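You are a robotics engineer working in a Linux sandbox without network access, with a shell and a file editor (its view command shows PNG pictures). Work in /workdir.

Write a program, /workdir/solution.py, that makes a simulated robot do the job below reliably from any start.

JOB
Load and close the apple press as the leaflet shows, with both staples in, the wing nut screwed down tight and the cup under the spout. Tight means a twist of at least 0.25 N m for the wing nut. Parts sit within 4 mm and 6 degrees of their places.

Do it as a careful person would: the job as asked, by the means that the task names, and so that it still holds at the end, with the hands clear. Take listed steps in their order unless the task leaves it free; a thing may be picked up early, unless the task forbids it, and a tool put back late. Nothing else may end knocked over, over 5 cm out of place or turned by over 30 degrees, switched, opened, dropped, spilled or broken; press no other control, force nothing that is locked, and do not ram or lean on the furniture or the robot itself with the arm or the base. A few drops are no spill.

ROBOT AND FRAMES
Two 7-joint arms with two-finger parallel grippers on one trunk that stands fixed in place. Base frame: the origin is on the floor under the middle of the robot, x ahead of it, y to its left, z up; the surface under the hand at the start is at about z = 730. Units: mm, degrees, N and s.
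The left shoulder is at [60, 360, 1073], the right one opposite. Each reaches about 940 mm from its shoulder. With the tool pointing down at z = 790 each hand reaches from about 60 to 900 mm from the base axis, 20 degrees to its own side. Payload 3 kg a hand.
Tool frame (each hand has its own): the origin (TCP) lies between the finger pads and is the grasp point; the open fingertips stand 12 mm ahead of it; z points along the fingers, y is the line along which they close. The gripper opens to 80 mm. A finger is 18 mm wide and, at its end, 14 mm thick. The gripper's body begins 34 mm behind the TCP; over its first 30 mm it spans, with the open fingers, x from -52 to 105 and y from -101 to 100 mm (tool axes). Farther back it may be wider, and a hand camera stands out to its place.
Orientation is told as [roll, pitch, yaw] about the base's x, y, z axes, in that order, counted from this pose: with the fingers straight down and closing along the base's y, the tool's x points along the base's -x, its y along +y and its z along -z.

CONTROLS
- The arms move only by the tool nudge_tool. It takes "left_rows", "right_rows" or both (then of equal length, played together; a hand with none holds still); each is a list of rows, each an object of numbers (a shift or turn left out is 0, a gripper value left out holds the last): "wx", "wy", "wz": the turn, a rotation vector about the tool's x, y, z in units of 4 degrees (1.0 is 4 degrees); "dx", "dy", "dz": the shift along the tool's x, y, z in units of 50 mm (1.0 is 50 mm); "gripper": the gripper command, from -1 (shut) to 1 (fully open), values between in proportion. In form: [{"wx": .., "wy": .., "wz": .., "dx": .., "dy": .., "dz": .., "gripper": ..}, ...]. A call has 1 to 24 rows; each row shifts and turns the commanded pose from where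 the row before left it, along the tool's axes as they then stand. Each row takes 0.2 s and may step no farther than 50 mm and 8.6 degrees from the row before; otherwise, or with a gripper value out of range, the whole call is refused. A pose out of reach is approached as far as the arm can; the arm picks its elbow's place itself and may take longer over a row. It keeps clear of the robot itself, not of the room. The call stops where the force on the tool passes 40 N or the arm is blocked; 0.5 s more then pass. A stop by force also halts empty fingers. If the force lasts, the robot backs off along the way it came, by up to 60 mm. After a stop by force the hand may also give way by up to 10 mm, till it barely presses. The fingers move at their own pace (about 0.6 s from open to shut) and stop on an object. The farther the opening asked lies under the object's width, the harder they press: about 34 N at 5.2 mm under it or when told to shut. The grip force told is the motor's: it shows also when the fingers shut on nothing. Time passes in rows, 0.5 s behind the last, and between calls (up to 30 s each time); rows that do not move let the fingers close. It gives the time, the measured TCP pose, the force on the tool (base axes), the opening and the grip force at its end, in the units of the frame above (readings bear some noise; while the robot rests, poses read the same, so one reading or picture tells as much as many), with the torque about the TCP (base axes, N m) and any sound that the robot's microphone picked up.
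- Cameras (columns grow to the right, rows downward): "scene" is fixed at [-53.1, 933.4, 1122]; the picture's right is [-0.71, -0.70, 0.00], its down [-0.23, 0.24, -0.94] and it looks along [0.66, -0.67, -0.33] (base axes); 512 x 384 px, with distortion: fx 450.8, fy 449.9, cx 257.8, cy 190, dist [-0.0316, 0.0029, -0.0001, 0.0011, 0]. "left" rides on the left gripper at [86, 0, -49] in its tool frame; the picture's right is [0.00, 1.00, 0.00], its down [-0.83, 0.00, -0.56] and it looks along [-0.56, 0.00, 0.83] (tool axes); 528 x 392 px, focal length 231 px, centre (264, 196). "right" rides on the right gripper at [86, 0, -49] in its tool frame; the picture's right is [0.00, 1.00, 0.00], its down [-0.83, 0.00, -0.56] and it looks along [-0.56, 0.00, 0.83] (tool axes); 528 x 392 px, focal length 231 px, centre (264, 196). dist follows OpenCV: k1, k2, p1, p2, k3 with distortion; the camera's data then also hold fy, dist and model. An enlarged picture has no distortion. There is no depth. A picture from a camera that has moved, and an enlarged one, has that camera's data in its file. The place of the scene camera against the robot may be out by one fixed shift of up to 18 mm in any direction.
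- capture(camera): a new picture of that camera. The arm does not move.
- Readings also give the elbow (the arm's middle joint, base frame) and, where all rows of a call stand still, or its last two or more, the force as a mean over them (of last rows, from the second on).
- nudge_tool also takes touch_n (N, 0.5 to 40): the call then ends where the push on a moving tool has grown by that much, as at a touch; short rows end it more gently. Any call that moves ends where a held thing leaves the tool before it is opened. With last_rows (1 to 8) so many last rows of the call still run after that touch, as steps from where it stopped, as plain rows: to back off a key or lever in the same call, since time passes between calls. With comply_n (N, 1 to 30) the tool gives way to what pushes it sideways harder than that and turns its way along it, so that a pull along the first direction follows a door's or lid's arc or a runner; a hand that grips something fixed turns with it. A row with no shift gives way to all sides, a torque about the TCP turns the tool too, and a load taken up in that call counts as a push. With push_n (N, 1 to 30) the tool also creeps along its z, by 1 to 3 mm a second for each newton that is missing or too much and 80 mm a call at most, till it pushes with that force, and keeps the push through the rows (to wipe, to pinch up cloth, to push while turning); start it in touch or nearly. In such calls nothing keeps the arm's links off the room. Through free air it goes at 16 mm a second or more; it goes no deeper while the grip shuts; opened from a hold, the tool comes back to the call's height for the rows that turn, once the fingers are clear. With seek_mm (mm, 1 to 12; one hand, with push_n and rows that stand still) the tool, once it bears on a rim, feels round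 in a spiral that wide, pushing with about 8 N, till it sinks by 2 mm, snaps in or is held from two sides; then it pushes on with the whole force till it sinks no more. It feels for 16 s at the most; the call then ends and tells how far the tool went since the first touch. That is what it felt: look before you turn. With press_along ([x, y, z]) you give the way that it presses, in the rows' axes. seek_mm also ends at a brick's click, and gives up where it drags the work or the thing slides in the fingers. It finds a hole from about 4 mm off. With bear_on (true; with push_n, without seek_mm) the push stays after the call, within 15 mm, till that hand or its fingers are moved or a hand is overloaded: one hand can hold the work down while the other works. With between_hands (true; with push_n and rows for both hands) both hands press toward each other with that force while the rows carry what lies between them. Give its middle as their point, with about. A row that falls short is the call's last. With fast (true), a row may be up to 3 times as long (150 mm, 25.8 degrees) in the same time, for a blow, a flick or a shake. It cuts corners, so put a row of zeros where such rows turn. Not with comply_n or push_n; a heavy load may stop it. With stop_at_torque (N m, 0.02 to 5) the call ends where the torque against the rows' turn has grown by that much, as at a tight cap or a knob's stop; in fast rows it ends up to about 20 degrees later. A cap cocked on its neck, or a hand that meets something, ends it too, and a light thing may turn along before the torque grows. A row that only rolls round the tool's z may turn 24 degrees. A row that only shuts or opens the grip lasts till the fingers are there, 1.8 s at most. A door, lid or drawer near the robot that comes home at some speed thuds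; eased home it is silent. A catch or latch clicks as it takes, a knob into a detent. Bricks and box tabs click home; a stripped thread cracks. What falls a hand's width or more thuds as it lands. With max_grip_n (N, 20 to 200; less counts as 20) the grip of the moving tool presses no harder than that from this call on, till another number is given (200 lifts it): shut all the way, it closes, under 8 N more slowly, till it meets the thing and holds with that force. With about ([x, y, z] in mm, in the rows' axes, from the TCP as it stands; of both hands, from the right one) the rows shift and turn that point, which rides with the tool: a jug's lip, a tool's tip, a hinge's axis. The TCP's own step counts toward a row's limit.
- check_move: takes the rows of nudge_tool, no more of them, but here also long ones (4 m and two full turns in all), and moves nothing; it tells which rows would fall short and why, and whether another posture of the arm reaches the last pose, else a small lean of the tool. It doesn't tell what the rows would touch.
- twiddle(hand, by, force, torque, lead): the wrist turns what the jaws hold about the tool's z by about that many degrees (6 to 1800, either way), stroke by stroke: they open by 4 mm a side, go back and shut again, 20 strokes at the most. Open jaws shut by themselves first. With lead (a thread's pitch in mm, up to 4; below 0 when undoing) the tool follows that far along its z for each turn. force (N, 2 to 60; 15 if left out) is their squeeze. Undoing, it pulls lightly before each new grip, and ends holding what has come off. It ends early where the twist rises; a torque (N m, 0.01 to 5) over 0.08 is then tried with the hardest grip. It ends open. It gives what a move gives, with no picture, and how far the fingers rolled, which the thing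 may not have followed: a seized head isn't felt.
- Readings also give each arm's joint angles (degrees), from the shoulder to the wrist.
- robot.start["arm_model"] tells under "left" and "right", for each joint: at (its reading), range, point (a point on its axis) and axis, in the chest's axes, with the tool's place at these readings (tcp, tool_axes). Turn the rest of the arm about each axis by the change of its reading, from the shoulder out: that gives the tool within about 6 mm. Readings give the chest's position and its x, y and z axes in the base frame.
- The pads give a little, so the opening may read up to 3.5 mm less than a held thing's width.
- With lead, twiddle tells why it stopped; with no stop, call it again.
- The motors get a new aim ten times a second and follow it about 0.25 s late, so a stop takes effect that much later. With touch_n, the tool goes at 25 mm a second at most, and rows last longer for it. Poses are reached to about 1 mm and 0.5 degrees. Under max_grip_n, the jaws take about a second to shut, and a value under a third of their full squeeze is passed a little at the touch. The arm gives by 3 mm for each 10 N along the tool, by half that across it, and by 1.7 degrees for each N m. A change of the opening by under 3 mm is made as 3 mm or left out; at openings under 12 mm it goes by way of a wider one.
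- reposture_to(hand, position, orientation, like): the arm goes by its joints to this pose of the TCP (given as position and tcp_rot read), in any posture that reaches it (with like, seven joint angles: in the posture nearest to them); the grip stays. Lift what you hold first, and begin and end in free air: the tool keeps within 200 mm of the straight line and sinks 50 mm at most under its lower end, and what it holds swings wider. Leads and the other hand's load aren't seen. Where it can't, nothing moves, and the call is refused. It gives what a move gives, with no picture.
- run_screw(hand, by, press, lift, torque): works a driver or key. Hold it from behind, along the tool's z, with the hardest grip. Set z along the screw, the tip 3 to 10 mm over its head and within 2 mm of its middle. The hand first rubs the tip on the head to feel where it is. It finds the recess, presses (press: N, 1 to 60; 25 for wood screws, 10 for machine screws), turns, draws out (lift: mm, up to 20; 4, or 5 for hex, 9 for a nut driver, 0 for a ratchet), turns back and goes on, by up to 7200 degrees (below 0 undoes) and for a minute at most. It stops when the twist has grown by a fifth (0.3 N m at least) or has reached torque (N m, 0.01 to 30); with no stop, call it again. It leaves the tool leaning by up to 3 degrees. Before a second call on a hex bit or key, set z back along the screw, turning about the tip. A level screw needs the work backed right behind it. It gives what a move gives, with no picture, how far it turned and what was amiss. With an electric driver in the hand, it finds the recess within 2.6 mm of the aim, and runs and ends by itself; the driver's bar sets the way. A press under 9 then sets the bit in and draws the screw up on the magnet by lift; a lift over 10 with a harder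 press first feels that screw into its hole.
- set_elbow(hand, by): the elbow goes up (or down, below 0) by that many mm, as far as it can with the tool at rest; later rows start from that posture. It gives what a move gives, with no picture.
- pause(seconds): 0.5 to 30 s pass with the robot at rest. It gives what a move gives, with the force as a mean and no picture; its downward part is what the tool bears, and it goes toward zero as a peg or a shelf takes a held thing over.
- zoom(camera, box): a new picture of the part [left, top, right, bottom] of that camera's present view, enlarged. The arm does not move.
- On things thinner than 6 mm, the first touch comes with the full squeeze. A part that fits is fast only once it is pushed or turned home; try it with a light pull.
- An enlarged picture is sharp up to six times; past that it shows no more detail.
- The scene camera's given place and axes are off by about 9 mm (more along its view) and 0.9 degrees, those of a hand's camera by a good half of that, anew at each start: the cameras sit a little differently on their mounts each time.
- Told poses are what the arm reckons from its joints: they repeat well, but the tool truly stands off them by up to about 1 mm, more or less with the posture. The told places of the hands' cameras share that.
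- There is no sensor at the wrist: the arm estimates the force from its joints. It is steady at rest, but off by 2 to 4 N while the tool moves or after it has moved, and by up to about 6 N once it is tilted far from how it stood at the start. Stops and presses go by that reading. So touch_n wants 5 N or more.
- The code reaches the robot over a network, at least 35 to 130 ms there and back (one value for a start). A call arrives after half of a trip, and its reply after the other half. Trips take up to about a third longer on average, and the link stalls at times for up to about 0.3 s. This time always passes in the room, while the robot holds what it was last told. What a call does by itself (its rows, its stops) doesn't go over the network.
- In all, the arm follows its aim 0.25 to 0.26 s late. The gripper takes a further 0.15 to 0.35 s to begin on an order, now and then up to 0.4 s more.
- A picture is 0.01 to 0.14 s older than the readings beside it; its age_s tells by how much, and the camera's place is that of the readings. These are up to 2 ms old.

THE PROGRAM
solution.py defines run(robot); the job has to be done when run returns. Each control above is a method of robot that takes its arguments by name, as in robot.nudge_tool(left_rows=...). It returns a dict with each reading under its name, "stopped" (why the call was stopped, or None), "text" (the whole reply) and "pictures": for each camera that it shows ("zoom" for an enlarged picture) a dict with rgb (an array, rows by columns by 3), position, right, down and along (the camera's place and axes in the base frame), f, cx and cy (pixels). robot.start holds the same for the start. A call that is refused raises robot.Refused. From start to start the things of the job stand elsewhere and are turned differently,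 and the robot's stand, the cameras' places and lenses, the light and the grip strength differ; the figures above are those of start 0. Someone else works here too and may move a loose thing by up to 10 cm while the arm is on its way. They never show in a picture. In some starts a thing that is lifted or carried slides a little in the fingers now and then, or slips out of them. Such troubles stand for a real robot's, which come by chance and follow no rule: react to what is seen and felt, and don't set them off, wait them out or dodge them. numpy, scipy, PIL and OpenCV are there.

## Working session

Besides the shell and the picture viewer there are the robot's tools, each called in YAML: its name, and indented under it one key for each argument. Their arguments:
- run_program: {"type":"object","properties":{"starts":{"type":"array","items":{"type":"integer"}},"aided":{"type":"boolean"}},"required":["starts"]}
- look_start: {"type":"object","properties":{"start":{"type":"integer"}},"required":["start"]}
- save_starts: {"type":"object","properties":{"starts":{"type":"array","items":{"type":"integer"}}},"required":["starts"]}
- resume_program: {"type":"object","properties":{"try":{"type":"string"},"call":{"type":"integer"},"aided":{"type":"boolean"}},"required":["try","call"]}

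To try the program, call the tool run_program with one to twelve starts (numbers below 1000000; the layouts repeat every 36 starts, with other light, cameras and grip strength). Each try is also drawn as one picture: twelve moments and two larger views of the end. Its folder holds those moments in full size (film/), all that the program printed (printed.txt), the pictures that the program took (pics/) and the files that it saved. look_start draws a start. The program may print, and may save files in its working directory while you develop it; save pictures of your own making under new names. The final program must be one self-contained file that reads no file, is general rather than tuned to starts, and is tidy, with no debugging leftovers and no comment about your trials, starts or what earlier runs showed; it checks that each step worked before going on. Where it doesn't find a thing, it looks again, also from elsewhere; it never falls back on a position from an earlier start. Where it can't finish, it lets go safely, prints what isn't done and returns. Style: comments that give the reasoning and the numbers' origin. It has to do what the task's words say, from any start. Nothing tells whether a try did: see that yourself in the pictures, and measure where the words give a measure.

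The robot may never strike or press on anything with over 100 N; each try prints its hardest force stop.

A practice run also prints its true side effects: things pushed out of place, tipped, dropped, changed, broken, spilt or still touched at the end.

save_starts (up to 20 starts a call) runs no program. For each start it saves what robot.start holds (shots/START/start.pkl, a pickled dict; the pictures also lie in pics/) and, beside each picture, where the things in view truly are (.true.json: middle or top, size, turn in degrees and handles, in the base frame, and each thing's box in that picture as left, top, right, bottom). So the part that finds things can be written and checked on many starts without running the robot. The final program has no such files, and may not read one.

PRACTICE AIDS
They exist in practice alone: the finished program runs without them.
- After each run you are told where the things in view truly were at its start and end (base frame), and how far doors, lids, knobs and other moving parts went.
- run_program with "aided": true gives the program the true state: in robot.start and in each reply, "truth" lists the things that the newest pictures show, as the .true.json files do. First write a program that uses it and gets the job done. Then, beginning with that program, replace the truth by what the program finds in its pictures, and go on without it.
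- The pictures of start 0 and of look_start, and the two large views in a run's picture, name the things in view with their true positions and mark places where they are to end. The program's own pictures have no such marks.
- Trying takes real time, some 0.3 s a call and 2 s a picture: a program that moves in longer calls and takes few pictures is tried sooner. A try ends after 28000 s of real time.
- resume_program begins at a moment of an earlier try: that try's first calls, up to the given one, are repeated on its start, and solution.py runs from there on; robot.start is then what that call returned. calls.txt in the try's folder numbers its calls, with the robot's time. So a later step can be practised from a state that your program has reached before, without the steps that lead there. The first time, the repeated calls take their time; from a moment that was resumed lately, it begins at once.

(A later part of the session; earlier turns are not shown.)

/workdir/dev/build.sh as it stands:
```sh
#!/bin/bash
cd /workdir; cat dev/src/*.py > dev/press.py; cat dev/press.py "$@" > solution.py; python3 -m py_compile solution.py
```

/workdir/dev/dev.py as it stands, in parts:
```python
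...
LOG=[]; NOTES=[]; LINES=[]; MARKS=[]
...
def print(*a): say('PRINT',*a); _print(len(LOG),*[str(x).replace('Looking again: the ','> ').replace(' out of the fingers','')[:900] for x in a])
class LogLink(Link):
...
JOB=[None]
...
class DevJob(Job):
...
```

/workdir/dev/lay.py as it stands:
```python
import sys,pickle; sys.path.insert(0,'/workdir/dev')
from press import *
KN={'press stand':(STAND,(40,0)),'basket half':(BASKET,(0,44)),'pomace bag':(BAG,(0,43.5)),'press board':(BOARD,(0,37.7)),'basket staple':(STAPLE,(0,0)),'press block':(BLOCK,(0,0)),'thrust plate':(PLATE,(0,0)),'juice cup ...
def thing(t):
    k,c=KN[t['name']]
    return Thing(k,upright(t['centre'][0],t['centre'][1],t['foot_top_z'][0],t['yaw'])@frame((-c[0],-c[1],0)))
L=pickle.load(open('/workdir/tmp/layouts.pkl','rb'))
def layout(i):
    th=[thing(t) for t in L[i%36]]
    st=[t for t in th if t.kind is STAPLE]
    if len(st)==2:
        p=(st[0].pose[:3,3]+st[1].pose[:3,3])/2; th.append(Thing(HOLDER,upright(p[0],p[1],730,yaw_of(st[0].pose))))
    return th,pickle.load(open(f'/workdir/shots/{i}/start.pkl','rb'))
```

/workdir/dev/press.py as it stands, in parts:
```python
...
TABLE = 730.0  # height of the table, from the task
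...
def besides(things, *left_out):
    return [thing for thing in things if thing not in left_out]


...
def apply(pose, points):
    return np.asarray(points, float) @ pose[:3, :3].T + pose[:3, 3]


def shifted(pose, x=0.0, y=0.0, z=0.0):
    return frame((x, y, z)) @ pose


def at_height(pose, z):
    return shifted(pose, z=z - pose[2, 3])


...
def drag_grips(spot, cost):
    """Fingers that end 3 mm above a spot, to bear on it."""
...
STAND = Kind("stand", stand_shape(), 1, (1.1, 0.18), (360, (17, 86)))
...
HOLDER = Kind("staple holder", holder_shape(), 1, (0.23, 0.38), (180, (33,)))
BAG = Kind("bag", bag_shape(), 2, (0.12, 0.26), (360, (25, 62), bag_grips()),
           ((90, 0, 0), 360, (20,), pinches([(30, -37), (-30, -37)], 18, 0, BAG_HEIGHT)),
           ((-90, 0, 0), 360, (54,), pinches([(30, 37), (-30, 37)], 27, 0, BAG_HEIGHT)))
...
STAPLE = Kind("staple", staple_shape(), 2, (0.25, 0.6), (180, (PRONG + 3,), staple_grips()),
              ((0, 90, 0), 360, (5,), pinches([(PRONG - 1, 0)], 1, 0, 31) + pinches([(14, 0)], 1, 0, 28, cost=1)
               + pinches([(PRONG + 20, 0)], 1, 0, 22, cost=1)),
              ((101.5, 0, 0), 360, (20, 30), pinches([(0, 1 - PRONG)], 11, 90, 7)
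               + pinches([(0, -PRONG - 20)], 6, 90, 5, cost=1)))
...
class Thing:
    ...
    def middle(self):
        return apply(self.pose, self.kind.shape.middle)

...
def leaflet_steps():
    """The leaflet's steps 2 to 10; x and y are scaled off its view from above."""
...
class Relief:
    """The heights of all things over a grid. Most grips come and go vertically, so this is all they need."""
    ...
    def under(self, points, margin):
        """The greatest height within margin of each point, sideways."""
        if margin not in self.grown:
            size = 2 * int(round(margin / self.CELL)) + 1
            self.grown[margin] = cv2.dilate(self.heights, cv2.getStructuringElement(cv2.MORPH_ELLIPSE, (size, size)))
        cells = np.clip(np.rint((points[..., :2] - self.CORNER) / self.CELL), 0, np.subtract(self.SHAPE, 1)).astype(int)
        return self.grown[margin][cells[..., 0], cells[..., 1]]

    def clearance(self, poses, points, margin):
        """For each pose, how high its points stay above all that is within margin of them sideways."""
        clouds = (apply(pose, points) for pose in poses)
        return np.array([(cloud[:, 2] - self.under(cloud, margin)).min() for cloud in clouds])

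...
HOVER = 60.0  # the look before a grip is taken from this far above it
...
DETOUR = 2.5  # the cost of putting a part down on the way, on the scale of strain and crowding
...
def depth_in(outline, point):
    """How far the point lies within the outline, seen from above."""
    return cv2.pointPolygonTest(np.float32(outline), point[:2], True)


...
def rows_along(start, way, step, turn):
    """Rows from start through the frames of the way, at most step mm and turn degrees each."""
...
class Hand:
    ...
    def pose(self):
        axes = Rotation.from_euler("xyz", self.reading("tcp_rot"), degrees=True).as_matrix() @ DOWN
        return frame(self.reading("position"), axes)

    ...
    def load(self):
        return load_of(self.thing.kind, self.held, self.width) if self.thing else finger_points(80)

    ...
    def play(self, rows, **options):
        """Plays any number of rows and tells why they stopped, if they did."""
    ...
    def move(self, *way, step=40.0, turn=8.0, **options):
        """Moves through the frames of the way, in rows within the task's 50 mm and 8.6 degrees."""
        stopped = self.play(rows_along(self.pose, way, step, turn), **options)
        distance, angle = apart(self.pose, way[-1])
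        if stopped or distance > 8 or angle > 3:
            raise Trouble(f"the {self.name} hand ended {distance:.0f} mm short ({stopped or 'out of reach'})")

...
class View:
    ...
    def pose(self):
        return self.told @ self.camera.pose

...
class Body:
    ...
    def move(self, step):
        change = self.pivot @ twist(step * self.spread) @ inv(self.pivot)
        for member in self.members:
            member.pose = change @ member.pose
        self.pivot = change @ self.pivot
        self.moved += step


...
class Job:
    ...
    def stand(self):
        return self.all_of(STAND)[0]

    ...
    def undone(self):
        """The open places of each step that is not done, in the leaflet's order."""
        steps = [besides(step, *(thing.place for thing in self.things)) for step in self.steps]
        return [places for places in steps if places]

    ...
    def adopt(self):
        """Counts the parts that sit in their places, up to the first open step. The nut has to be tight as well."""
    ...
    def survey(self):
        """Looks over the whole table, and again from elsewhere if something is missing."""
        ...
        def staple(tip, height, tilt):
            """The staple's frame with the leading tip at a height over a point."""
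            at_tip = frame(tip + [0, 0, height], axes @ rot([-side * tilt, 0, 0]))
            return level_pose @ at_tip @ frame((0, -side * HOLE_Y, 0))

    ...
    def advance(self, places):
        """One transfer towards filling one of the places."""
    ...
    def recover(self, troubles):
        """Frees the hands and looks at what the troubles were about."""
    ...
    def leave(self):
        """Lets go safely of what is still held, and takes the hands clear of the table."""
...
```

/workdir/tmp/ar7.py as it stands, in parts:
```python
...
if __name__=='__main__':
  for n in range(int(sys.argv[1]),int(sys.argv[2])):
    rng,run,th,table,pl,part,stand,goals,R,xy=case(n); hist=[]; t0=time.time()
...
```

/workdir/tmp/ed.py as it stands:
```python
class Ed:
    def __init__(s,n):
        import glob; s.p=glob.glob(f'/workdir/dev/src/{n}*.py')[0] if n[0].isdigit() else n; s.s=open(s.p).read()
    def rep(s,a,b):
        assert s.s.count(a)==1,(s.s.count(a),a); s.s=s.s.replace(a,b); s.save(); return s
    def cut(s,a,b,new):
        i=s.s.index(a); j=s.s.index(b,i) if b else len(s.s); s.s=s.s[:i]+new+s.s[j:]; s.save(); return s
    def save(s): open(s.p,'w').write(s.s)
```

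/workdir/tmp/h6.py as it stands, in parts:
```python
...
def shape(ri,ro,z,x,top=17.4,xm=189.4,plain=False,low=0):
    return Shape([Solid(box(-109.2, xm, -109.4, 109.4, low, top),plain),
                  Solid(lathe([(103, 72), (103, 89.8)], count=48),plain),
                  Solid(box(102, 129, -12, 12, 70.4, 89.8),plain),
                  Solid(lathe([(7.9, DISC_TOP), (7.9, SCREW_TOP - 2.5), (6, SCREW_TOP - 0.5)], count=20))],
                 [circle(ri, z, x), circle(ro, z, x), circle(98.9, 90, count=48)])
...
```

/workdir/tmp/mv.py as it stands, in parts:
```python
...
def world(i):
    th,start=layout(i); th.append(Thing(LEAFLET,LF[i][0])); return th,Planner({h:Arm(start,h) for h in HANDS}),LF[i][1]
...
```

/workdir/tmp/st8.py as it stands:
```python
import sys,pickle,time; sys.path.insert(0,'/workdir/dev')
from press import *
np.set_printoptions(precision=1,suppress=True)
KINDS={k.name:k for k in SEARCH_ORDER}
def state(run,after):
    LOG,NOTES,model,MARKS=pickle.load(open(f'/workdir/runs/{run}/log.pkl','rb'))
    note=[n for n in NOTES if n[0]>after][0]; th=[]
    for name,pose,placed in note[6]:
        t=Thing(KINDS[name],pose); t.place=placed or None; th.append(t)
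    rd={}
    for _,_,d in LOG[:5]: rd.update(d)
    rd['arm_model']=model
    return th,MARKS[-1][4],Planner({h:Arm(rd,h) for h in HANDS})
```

```bash
cd /workdir/tmp; export OMP_NUM_THREADS=1 OPENBLAS_NUM_THREADS=1; cat cl.py | head -20; python3 - <<'E'
import pickle,numpy as np
for run,a,b in (('061_start322',50,60),('061_start325',56,61),('061_start357',120,129)):
    L=pickle.load(open(f'/workdir/runs/{run}/log.pkl','rb'))[0]
    for k in range(a,b):
        t,arg,d=L[k]
        if t!='nudge_tool': continue
        rows=arg.get('left_rows') or []
        print(k+1,len(rows),{x:v for x,v in arg.items() if 'rows' not in x and x!='press_along'},d['left_position'],d['left_tcp_rot'],d['left_wrist_force'],np.round(d['left_joint angles']).tolist(),d['stopped'])
    print()
E
grep "==\|PRINT" ../runs/061_start357/dev.txt | cut -c1-150;  grep "check:" ../runs/061_start337/dev.txt | cut -c1-350; cat nb.txt | tail -n +17
```

```text
# cl.py RUN a b hand: calls
import sys,pickle,numpy as np
L=pickle.load(open(f'/workdir/runs/{sys.argv[1]}/log.pkl','rb'))[0]; h=sys.argv[4]
for i in range(int(sys.argv[2]),int(sys.argv[3])+1):
    t,a,d=L[i-1]; rows=a.get(h+'_rows',[])
    print(i,t,len(rows),{k:v for k,v in a.items() if 'rows' not in k},np.round([sum(r.get(k,0) for r in rows)*50 for k in('dx','dy','dz')],1).tolist(),d.get(h+'_position'),'F',d.get(h+'_wrist_force'),'w',d.get(h+'_grip_width'),np.round(d.get(h+'_joint angles',[])).tolist(),(d.get('stopped') or '')[:50])
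51 1 {} [851.0, 570.3, 851.8] [-40.1, 0.0, 44.8] [-2.4, -3.6, -3.0] [-19.0, 61.0, -2.0, 62.0, 52.0, 51.0, -7.0] None
53 1 {} [850.6, 571.6, 841.5] [-40.2, -0.1, 45.3] [-3.3, -1.7, -2.2] [-19.0, 62.0, -2.0, 62.0, 52.0, 50.0, -7.0] None
54 11 {'touch_n': 7.0} [850.9, 571.2, 791.2] [-39.7, 0.2, 45.3] [-2.9, -3.2, -0.7] [-19.0, 68.0, -1.0, 57.0, 52.0, 49.0, -8.0] None
55 1 {} [850.8, 571.4, 791.4] [-40.1, -0.1, 45.3] [-3.3, -2.5, -2.4] [-20.0, 68.0, -1.0, 58.0, 53.0, 48.0, -9.0] None
57 18 {'push_n': 8} [800.4, 542.8, 787.3] [-41.0, -0.3, 45.6] [0.3, -0.9, 8.0] [-21.0, 56.0, 3.0, 80.0, 59.0, 40.0, -20.0] None
58 4 {} [798.6, 540.7, 839.5] [-39.8, -0.2, 45.1] [-2.8, -2.7, -2.8] [-20.0, 49.0, 2.0, 84.0, 56.0, 42.0, -16.0] None
59 1 {} [798.7, 540.9, 839.8] [-39.9, -0.2, 45.1] [-3.1, -2.9, -2.6] [-20.0, 49.0, 2.0, 84.0, 56.0, 42.0, -16.0] None
60 6 {'touch_n': 15.0} [798.2, 540.6, 899.9] [-39.9, -0.2, 45.1] [-3.4, -1.8, -3.9] [-19.0, 43.0, 0.0, 86.0, 54.0, 45.0, -12.0] None

58 24 {'push_n': 8} [835.9, 570.0, 788.0] [40.4, -0.2, -14.7] [-2.5, 6.1, 6.7] [1.0, 66.0, -17.0, 66.0, -36.0, 40.0, 6.0] None
59 11 {'push_n': 8} [834.5, 516.4, 787.8] [40.4, -0.2, -14.6] [-2.2, 5.7, 6.9] [5.0, 64.0, -17.0, 68.0, -36.0, 42.0, 10.0] None
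60 4 {} [833.9, 514.5, 844.2] [39.8, -0.2, -14.7] [-1.5, 1.9, 0.8] [6.0, 57.0, -17.0, 73.0, -35.0, 44.0, 7.0] None
61 1 {} [833.9, 514.8, 843.9] [39.8, -0.2, -14.7] [-1.4, 1.9, 1.0] [6.0, 57.0, -17.0, 73.0, -35.0, 44.0, 7.0] None

121 1 {} [893.4, 291.4, 841.9] [40.3, -0.2, -149.8] [-1.1, -2.5, -0.7] [-10.0, 66.0, 18.0, 58.0, 30.0, 42.0, -175.0] None
122 11 {'touch_n': 7.0} [892.9, 291.0, 788.8] [39.7, 0.1, -149.3] [-2.7, -1.2, 0.2] [-9.0, 72.0, 18.0, 54.0, 29.0, 40.0, -176.0] None
123 1 {} [893.7, 291.9, 791.5] [40.2, 0.1, -149.3] [-2.9, -1.5, 0.6] [-10.0, 72.0, 18.0, 54.0, 30.0, 40.0, -176.0] None
124 1 {} [892.5, 290.7, 790.5] [39.8, -0.2, -149.6] [-2.4, -1.9, 0.0] [-9.0, 72.0, 18.0, 54.0, 29.0, 41.0, -176.0] None
125 1 {} [894.4, 291.3, 792.2] [39.9, -0.1, -149.6] [-1.9, -2.6, -0.5] [-9.0, 73.0, 18.0, 53.0, 29.0, 41.0, -176.0] None
127 18 {'push_n': 8} [845.4, 258.8, 786.6] [40.9, 0.3, -149.5] [1.0, -3.9, 7.1] [-13.0, 63.0, 24.0, 76.0, 34.0, 28.0, -183.0] None
128 4 {} [843.7, 257.1, 841.1] [40.2, 0.2, -149.8] [-1.2, -3.2, 0.2] [-13.0, 56.0, 23.0, 80.0, 33.0, 31.0, -179.0] None
129 1 {} [843.9, 256.6, 841.6] [40.3, 0.2, -149.8] [-1.4, -3.0, 0.4] [-13.0, 56.0, 23.0, 80.0, 33.0, 31.0, -179.0] None

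46 == bag rest 0 left lean -30 roll 0 skew 4 cost 7.5 TABLE [881.0, 682.0, 767.0] grip [26.0, 41.0, 69.0] t 76.3
60 PRINT the bag slipped out of the fingers
78 == bag rest 0 left lean -25 roll 0.0 skew 0 cost 2.5 place [864.0, 688.0, 767.0] grip [26.0, 42.0, 61.0] t 162.6
110 == bag rest 0 left lean 0 roll 0.0 skew 0 cost 16.6 DRAG [-50.0, -33.0] [913.0, 257.0, 767.0] grip [2.0, 82.0, 61.0] t 219.7
128 PRINT the bag has been moved to where a grip fits
158 == bag rest 0 left lean 0 roll 0 skew -4 cost 11.3 TABLE [863.0, 225.0, 767.0] grip [-26.0, 41.0, 66.0] t 317.6
192 == bag rest 0 left lean 25 roll 0.0 skew 0 cost 2.0 place [464.0, 718.0, 767.0] grip [26.0, 42.0, 61.0] t 389.4
102       check: left hand would fall short: row 16, 17, 18, 19 (row 16: the arm would meet the other arm; short by 11.0 mm and 0.0 degrees; another posture of the arm reaches the last pose)
24 2 60 292 bag [952. 312.] 102 sh 893 Drag15(w80 l0 60mm) 32s
24 2 60 337 bag [984. 345.] 102 sh 925 Drag27(w80 l0 60mm) 31s
33 8 100 45 bag [953. 753.] 167 sh 976 NONE 28s
33 8 100 90 bag [882. 782.] 167 sh 924 Drag14(w80 l0 100mm) 86s
33 8 60 22 bag [938. 705.] 167 sh 943 Drag16(w80 l0 100mm) 68s
33 8 60 67 bag [906. 737.] 167 sh 926 Drag13(w80 l0 150mm) 72s
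33 8 60 337 bag [937. 659.] 167 sh 927 Drag14(w80 l0 150mm) 94s
35 8 100 0 bag [985. 624.] 91 sh 963 NONE 24s
35 8 100 45 bag [956. 695.] 91 sh 957 NONE 26s
35 8 100 90 bag [885. 724.] 91 sh 902 Drag13(w80 l0 150mm) 39s
```

```bash
cd /workdir/tmp; export OMP_NUM_THREADS=1 OPENBLAS_NUM_THREADS=1; python3 - <<'E'
from ed import Ed
Ed('30').rep('''            grips = list(drag_grips(spot, norm((spot - middle)[:2]) / 30))
''','''            narrow = own.under(spot + 6 * ways, 0).min() < spot[2] - 8  # a finger soon slips off a rim
            grips = list(drag_grips(spot, norm((spot - middle)[:2]) / 30 + 4 * DETOUR * narrow))
''')
Ed('40').rep('''        self.play(rows, push_n=8, press_along=(-self.pose[2, :3]).tolist())
        self.move(shifted(self.pose, z=HOVER), step=15.0)
''','''        self.play(rows, push_n=8, press_along=(-self.pose[2, :3]).tolist())
        # The push leaves the commanded pose some millimetres lower than the tool, so the lift may end that short.
        self.play(rows_along(self.pose, [shifted(self.pose, z=HOVER)], 15.0, 8.0))
''')
E
cat > ../dev/x6.py <<'E'

# go on from a clean try: survey anew, then work till the bags are in
def run(robot):
    L,N,model,M=pickle.load(open('/workdir/runs/061_start357/log.pkl','rb')); rd={}
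    for _,_,d in L[:5]: rd.update(d)
    rd.update(robot.start); rd['arm_model']=model; link=LogLink(robot); link.readings=rd; JOB[0]=job=DevJob(link)
    try:
        for hand in job.hands.values(): hand.move(at_height(hand.pose, TABLE + 370))
        job.survey(); job.adopt(); troubles=[]
        for _ in range(16):
            places=job.undone()[0]
            if places[0].kind is not BAG: break
            try: job.recover(troubles) if troubles else job.advance(places)
            except Trouble as t: print(t); troubles.append(t)
        job.leave()
    except Exception: print(traceback.format_exc()[-900:])
    open('dev.txt','w').write('\n'.join(LINES)+'\n'); pickle.dump((LOG,NOTES,model,MARKS),open('log.pkl','wb'))
E
cd ..; ./dev/build.sh dev/dev.py dev/x6.py; awk 'length>120' dev/press.py; tail -5 runs/060_start357/calls.txt
```

```text
281 896.3 s nudge_tool
282 899.3 s nudge_tool
283 903.1 s nudge_tool
284 903.3 s check_move
285 907.0 s nudge_tool
```

resume_program:
  try: "060_start357"
  call: 160
  aided: true

```text
start 357: the program ran to its end; ended at 668 s after 143 calls; force stops 0; side effects: none; picture: runs/062_start357/film.png
truly, at the start (base frame, mm): press stand middle [674.0, 182.0, 854.0], turned -88.0 degrees; basket half middle [425.0, 366.0, 774.0], turned 13.0 degrees; pomace bag middle [914.0, 257.0, 767.0], turned 33.0 degrees; press board middle [694.0, -63.0, 744.0], turned -92.0 degrees; basket staple middle [686.0, 646.0, 764.0], turned -121.0 degrees; press block middle [464.0, 181.0, 741.0], turned -96.0 degrees; press block middle [548.0, -275.0, 741.0], turned 142.0 degrees; basket half middle [744.0, 473.0, 774.0], turned -90.0 degrees; pomace bag middle [882.0, 682.0, 767.0], turned 167.0 degrees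; press board middle [797.0, -72.0, 744.0], turned -90.0 degrees; basket staple middle [633.0, 678.0, 764.0], turned -121.0 degrees; press block middle [488.0, -52.0, 741.0], turned -88.0 degrees; press block middle [509.0, -151.0, 741.0], turned 109.0 degrees; thrust plate middle [698.0, -222.0, 740.0], turned -101.0 degrees; juice cup middle [572.0, 522.0, 752.0], turned 103.0 degrees; wing nut middle [684.0, -348.0, 745.0], turned -127.0 degrees
truly, at the end (base frame, mm): press stand middle [674.0, 182.0, 854.0], turned -88.0 degrees; basket half middle [425.0, 366.0, 774.0], turned 13.0 degrees; pomace bag middle [629.0, 221.0, 847.0], turned 92.0 degrees; press board middle [694.0, -63.0, 744.0], turned -92.0 degrees; basket staple middle [686.0, 646.0, 764.0], turned -121.0 degrees; press block middle [464.0, 181.0, 741.0], turned -96.0 degrees; press block middle [548.0, -275.0, 741.0], turned 142.0 degrees; basket half middle [744.0, 473.0, 774.0], turned -90.0 degrees; pomace bag middle [717.0, 224.0, 847.0], turned -88.0 degrees; press board middle [797.0, -72.0, 744.0], turned -90.0 degrees; basket staple middle [633.0, 678.0, 764.0], turned -121.0 degrees; press block middle [488.0, -52.0, 741.0], turned -88.0 degrees; press block middle [509.0, -151.0, 741.0], turned 109.0 degrees; thrust plate middle [698.0, -222.0, 740.0], turned -101.0 degrees; juice cup middle [572.0, 522.0, 752.0], turned 103.0 degrees; wing nut middle [684.0, -348.0, 745.0], turned -127.0 degrees
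60 the bag has been moved to where a grip fits
```

```bash
cd /workdir; grep "==\|PRINT\|find\|stopped" runs/062_start357/dev.txt | cut -c1-170
```

```text
47    find stand 5 s []
47 == bag rest 0 left lean 0 roll 0.0 skew 0 cost 15.8 DRAG [-97.0, 24.0] [939.0, 699.0, 767.0] grip [54.0, 62.0, 61.0] t 469.8
60 PRINT the bag has been moved to where a grip fits
77    find bag 13 s [(np.float64(1.13), 0, [844.0, 722.0, 767.0], 'err [-0.6, -0.2, 0.2] 0.0 tilt 0.0/0')]
77 == bag rest 0 left lean -25 roll 0.0 skew 0 cost 6.2 TABLE [844.0, 722.0, 767.0] grip [26.0, 42.0, 61.0] t 554.1
105 == bag rest 0 left lean 15 roll 0.0 skew 0 cost 1.9 place [829.0, 732.0, 767.0] grip [26.0, 42.0, 60.0] t 602.0
```

View /workdir/runs/062_start357/film.png

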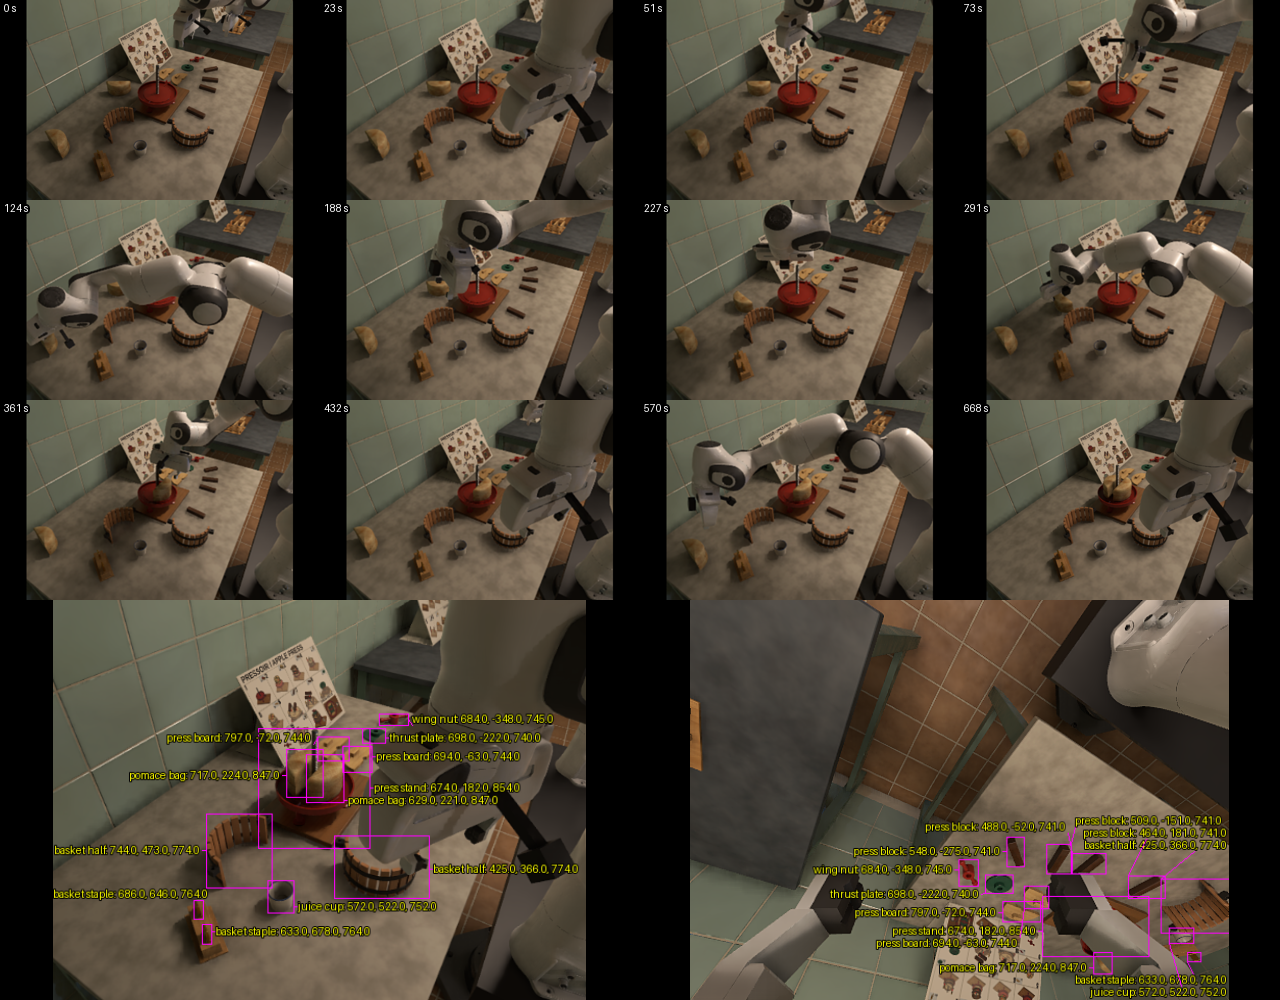

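```bash
cd /workdir; ./dev/build.sh; cp -r dev/src dev/src_v13; cp solution.py dev/solution_v13.py; cd tmp; export OMP_NUM_THREADS=1 OPENBLAS_NUM_THREADS=1; cp o1.txt o1_v12.txt; cp o2.txt o2_v12.txt; cat o1_v12.txt o2_v12.txt | grep "Drag\|NONE" | awk '{print $1}' | sort -n > dl.txt; wc -l dl.txt; cat > ar9.py <<'E'
import subprocess,sys,runpy
ns=[int(l) for l in open('dl.txt')][int(sys.argv[1])::2]
src=open('ar7.py').read().replace("range(int(sys.argv[1]),int(sys.argv[2]))",repr(ns))
exec(src)
E
(python3 ar9.py 0 > q1.txt 2>&1 &); timeout 560 python3 ar9.py 1 > q2.txt 2>&1; join <(cat o1_v12.txt o2_v12.txt | sort) <(cat q1.txt q2.txt | sed 's/ .*: */ => /' | sort) | sort -n
```

```text
31 dl.txt
0 bag 0 319 [891. 453.] 411 : Drag10 Place3 34s => Drag10 Place3 26s
1 bag 1 314 [832. 657.] 411 : Drag9 Goal8 Meet3 14s => Drag9 Goal8 Meet3 10s
5 basket half 2 317 [445. 264.] 235 : Drag12 Meet6 6s => Drag12 Meet6 7s
24 bag 1 307 [679. 438.] 190 : Drag8 Meet6 6s => Drag8 Meet6 5s
51 basket half 2 307 [536. 515.] 277 : Drag10 Meet10 10s => Drag10 Meet10 11s
70 bag 1 316 [852. 252.] 254 : Drag9 Meet5 8s => Drag9 Meet5 5s
71 bag 2 322 [918. 533.] 415 : Drag10 Meet5 12s => Drag10 Meet5 7s
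78 board 0 317 [802. 16.] 201 : Drag15 Place1 2s => Drag15 Place1 3s
93 bag 1 322 [810. 312.] 199 : Drag9 Goal12 Meet5 11s => Drag9 Goal9 Meet5 11s
113 cup 1 303 [833. 111.] 198 : NONE 4s => NONE 6s
116 bag 1 313 [813. 236.] 208 : Drag9 Goal9 Meet4 11s => Drag9 Goal9 Meet4 10s
120 basket half 2 303 [562. 400.] 306 : Drag11 Meet8 6s => Drag11 Meet8 9s
143 basket half 2 320 [391. 264.] 194 : Drag15 Drag13 Meet6 10s => Drag15 Drag13 Meet6 13s
185 bag 1 303 [771. 256.] 204 : Drag12 Drag14 Drag17 Drag19 Drag22 Drag25 17s => NONE 3s
189 basket half 2 307 [901. 241.] 270 : Drag13 Meet11 7s => Drag13 Meet11 10s
197 block 0 322 [491. 249.] 135 : Drag10 Place2 11s => Drag10 Place2 12s
203 wing nut 2 303 [805. -75.] 247 : Drag9 Meet4 10s => Drag9 Meet4 12s
209 bag 2 317 [809. 43.] 194 : Drag12 Drag13 Drag15 Meet6 14s => Drag30 Meet9 8s
258 basket half 2 314 [619. 575.] 251 : Drag11 Meet9 6s => Drag11 Meet9 8s
263 board 1 319 [600. 44.] 162 : Drag9 Meet5 7s => Drag9 Meet5 9s
303 basket half 1 310 [809. 167.] 227 : NONE 8s => Drag25 Meet5 16s
324 bag 2 314 [901. 420.] 327 : Drag10 Goal9 Meet4 12s => Drag10 Goal9 Meet4 10s
347 bag 2 317 [887. 149.] 253 : Drag11 Meet5 9s => Drag11 Meet5 5s
370 bag 2 307 [547. 441.] 205 : Drag9 Meet7 7s => Drag9 Meet7 8s
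```

```bash
cd /workdir/tmp; export OMP_NUM_THREADS=1 OPENBLAS_NUM_THREADS=1; cat > ms.py <<'E'
# the stand, or the holder with its staples, moved by up to 100 mm: does every step still plan?
from mv import *
from p1 import advance
def chain(th,pl,table,stand,only=None):
    out=[]
    for step in leaflet_steps():
        todo=list(step); n=0
        while todo and n<10:
            n+=1; cand=[t for t in th if t.kind is todo[0].kind and t.place is None]
            if only and todo[0].kind is not only:
                pc=todo.pop(); cand[0].place=pc; cand[0].pose=stand.pose@pc.pose; continue
            advance(pl,th,cand,todo,stand,table,out)
        if todo: out.append('LOOP[')
        if only and step[0].kind is only: break
    return out
for i in map(int,sys.argv[1:]):
    for kind in (STAND,HOLDER):
      for ang in range(0,360,90 if kind is STAND else 45):
        for far in (100,70,45):
            th,pl,table=world(i); stand=[t for t in th if t.kind is STAND][0]
            grp=[t for t in th if t.kind is kind or (kind is HOLDER and t.kind is STAPLE)]; rel=Relief(besides(th,*grp))
            for t in grp: t.pose=shifted(t.pose,far*np.cos(np.radians(ang)),far*np.sin(np.radians(ang)))
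            if all(rel.clearance([t.pose],t.kind.points,6)[0]>-1 and min(depth_in(table,c) for c in apply(t.pose,t.kind.shape.corners))>5 for t in grp):
                out=chain(th,pl,table,stand,STAPLE if kind is HOLDER else None); bad=[o for o in out if '[' in o]
                print(i,kind.name[:6],ang,far,grp[0].middle()[:2],'BAD' if bad else 'ok',*bad,flush=True); break
E
(python3 ms.py $(seq 0 2 35) > sa.txt 2>&1 &); (python3 ms.py $(seq 1 2 35) > sb.txt 2>&1 &); sleep 575; cat sa.txt sb.txt | grep -c ok;  cat sa.txt sb.txt | grep -v ok
```

```text
118
4 stand 0 70 [648.  83.] BAD CUP[take 0.2 give 99.0]
3 stand 180 45 [360. 205.] BAD CUP[take 0.0 give 99.0]
```

```bash
cd /workdir/tmp; sleep 578; cat sa.txt sb.txt | grep -c "stand.*ok"; cat sa.txt sb.txt | grep -c "staple.*ok";  cat sa.txt sb.txt | grep -v ok; tail -qn1 sa.txt sb.txt
```

```text
55
163
4 stand 0 70 [648.  83.] BAD CUP[take 0.2 give 99.0]
Traceback (most recent call last):
  File "/workdir/tmp/ms.py", line 24, in <module>
    out=chain(th,pl,table,stand,STAPLE if kind is HOLDER else None); bad=[o for o in out if '[' in o]
  File "/workdir/tmp/ms.py", line 12, in chain
    advance(pl,th,cand,todo,stand,table,out)
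    ~~~~~~~^^^^^^^^^^^^^^^^^^^^^^^^^^^^^^^^^
  File "/workdir/tmp/p1.py", line 14, in advance
    plans=pl.choose(th,cand,goals,table)
  File "/workdir/dev/press.py", line 997, in choose
    kind = parts[0].kind
           ~~~~~^^^
IndexError: list index out of range
3 stand 180 45 [360. 205.] BAD CUP[take 0.0 give 99.0]
21 stand 180 70 [370. 264.] BAD CUP[take 0.3 give 99.0]
IndexError: list index out of range
27 stand 0 45 [633. 229.] ok
```

```bash
cd /workdir/tmp; sleep 575; cat sa.txt sb.txt | grep -c "stand.*ok"; cat sa.txt sb.txt | grep -c "staple.*ok";  cat sa.txt sb.txt | grep -v ok; tail -qn1 sa.txt sb.txt
```

```text
63
199
4 stand 0 70 [648.  83.] BAD CUP[take 0.2 give 99.0]
Traceback (most recent call last):
  File "/workdir/tmp/ms.py", line 24, in <module>
    out=chain(th,pl,table,stand,STAPLE if kind is HOLDER else None); bad=[o for o in out if '[' in o]
  File "/workdir/tmp/ms.py", line 12, in chain
    advance(pl,th,cand,todo,stand,table,out)
    ~~~~~~~^^^^^^^^^^^^^^^^^^^^^^^^^^^^^^^^^
  File "/workdir/tmp/p1.py", line 14, in advance
    plans=pl.choose(th,cand,goals,table)
  File "/workdir/dev/press.py", line 997, in choose
    kind = parts[0].kind
           ~~~~~^^^
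IndexError: list index out of range
3 stand 180 45 [360. 205.] BAD CUP[take 0.0 give 99.0]
21 stand 180 70 [370. 264.] BAD CUP[take 0.3 give 99.0]
33 stand 0 45 [719. 182.] BAD BAG[take 99.0 give 0.1]
IndexError: list index out of range
35 staple 315 100 [615. 281.] ok
```

```bash
cd /workdir && ./dev/build.sh && cmp solution.py dev/solution_v13.py && echo same && wc solution.py && awk 'length>120' solution.py | wc -l
```

```text
same
  2567  17157 135005 solution.py
0
```

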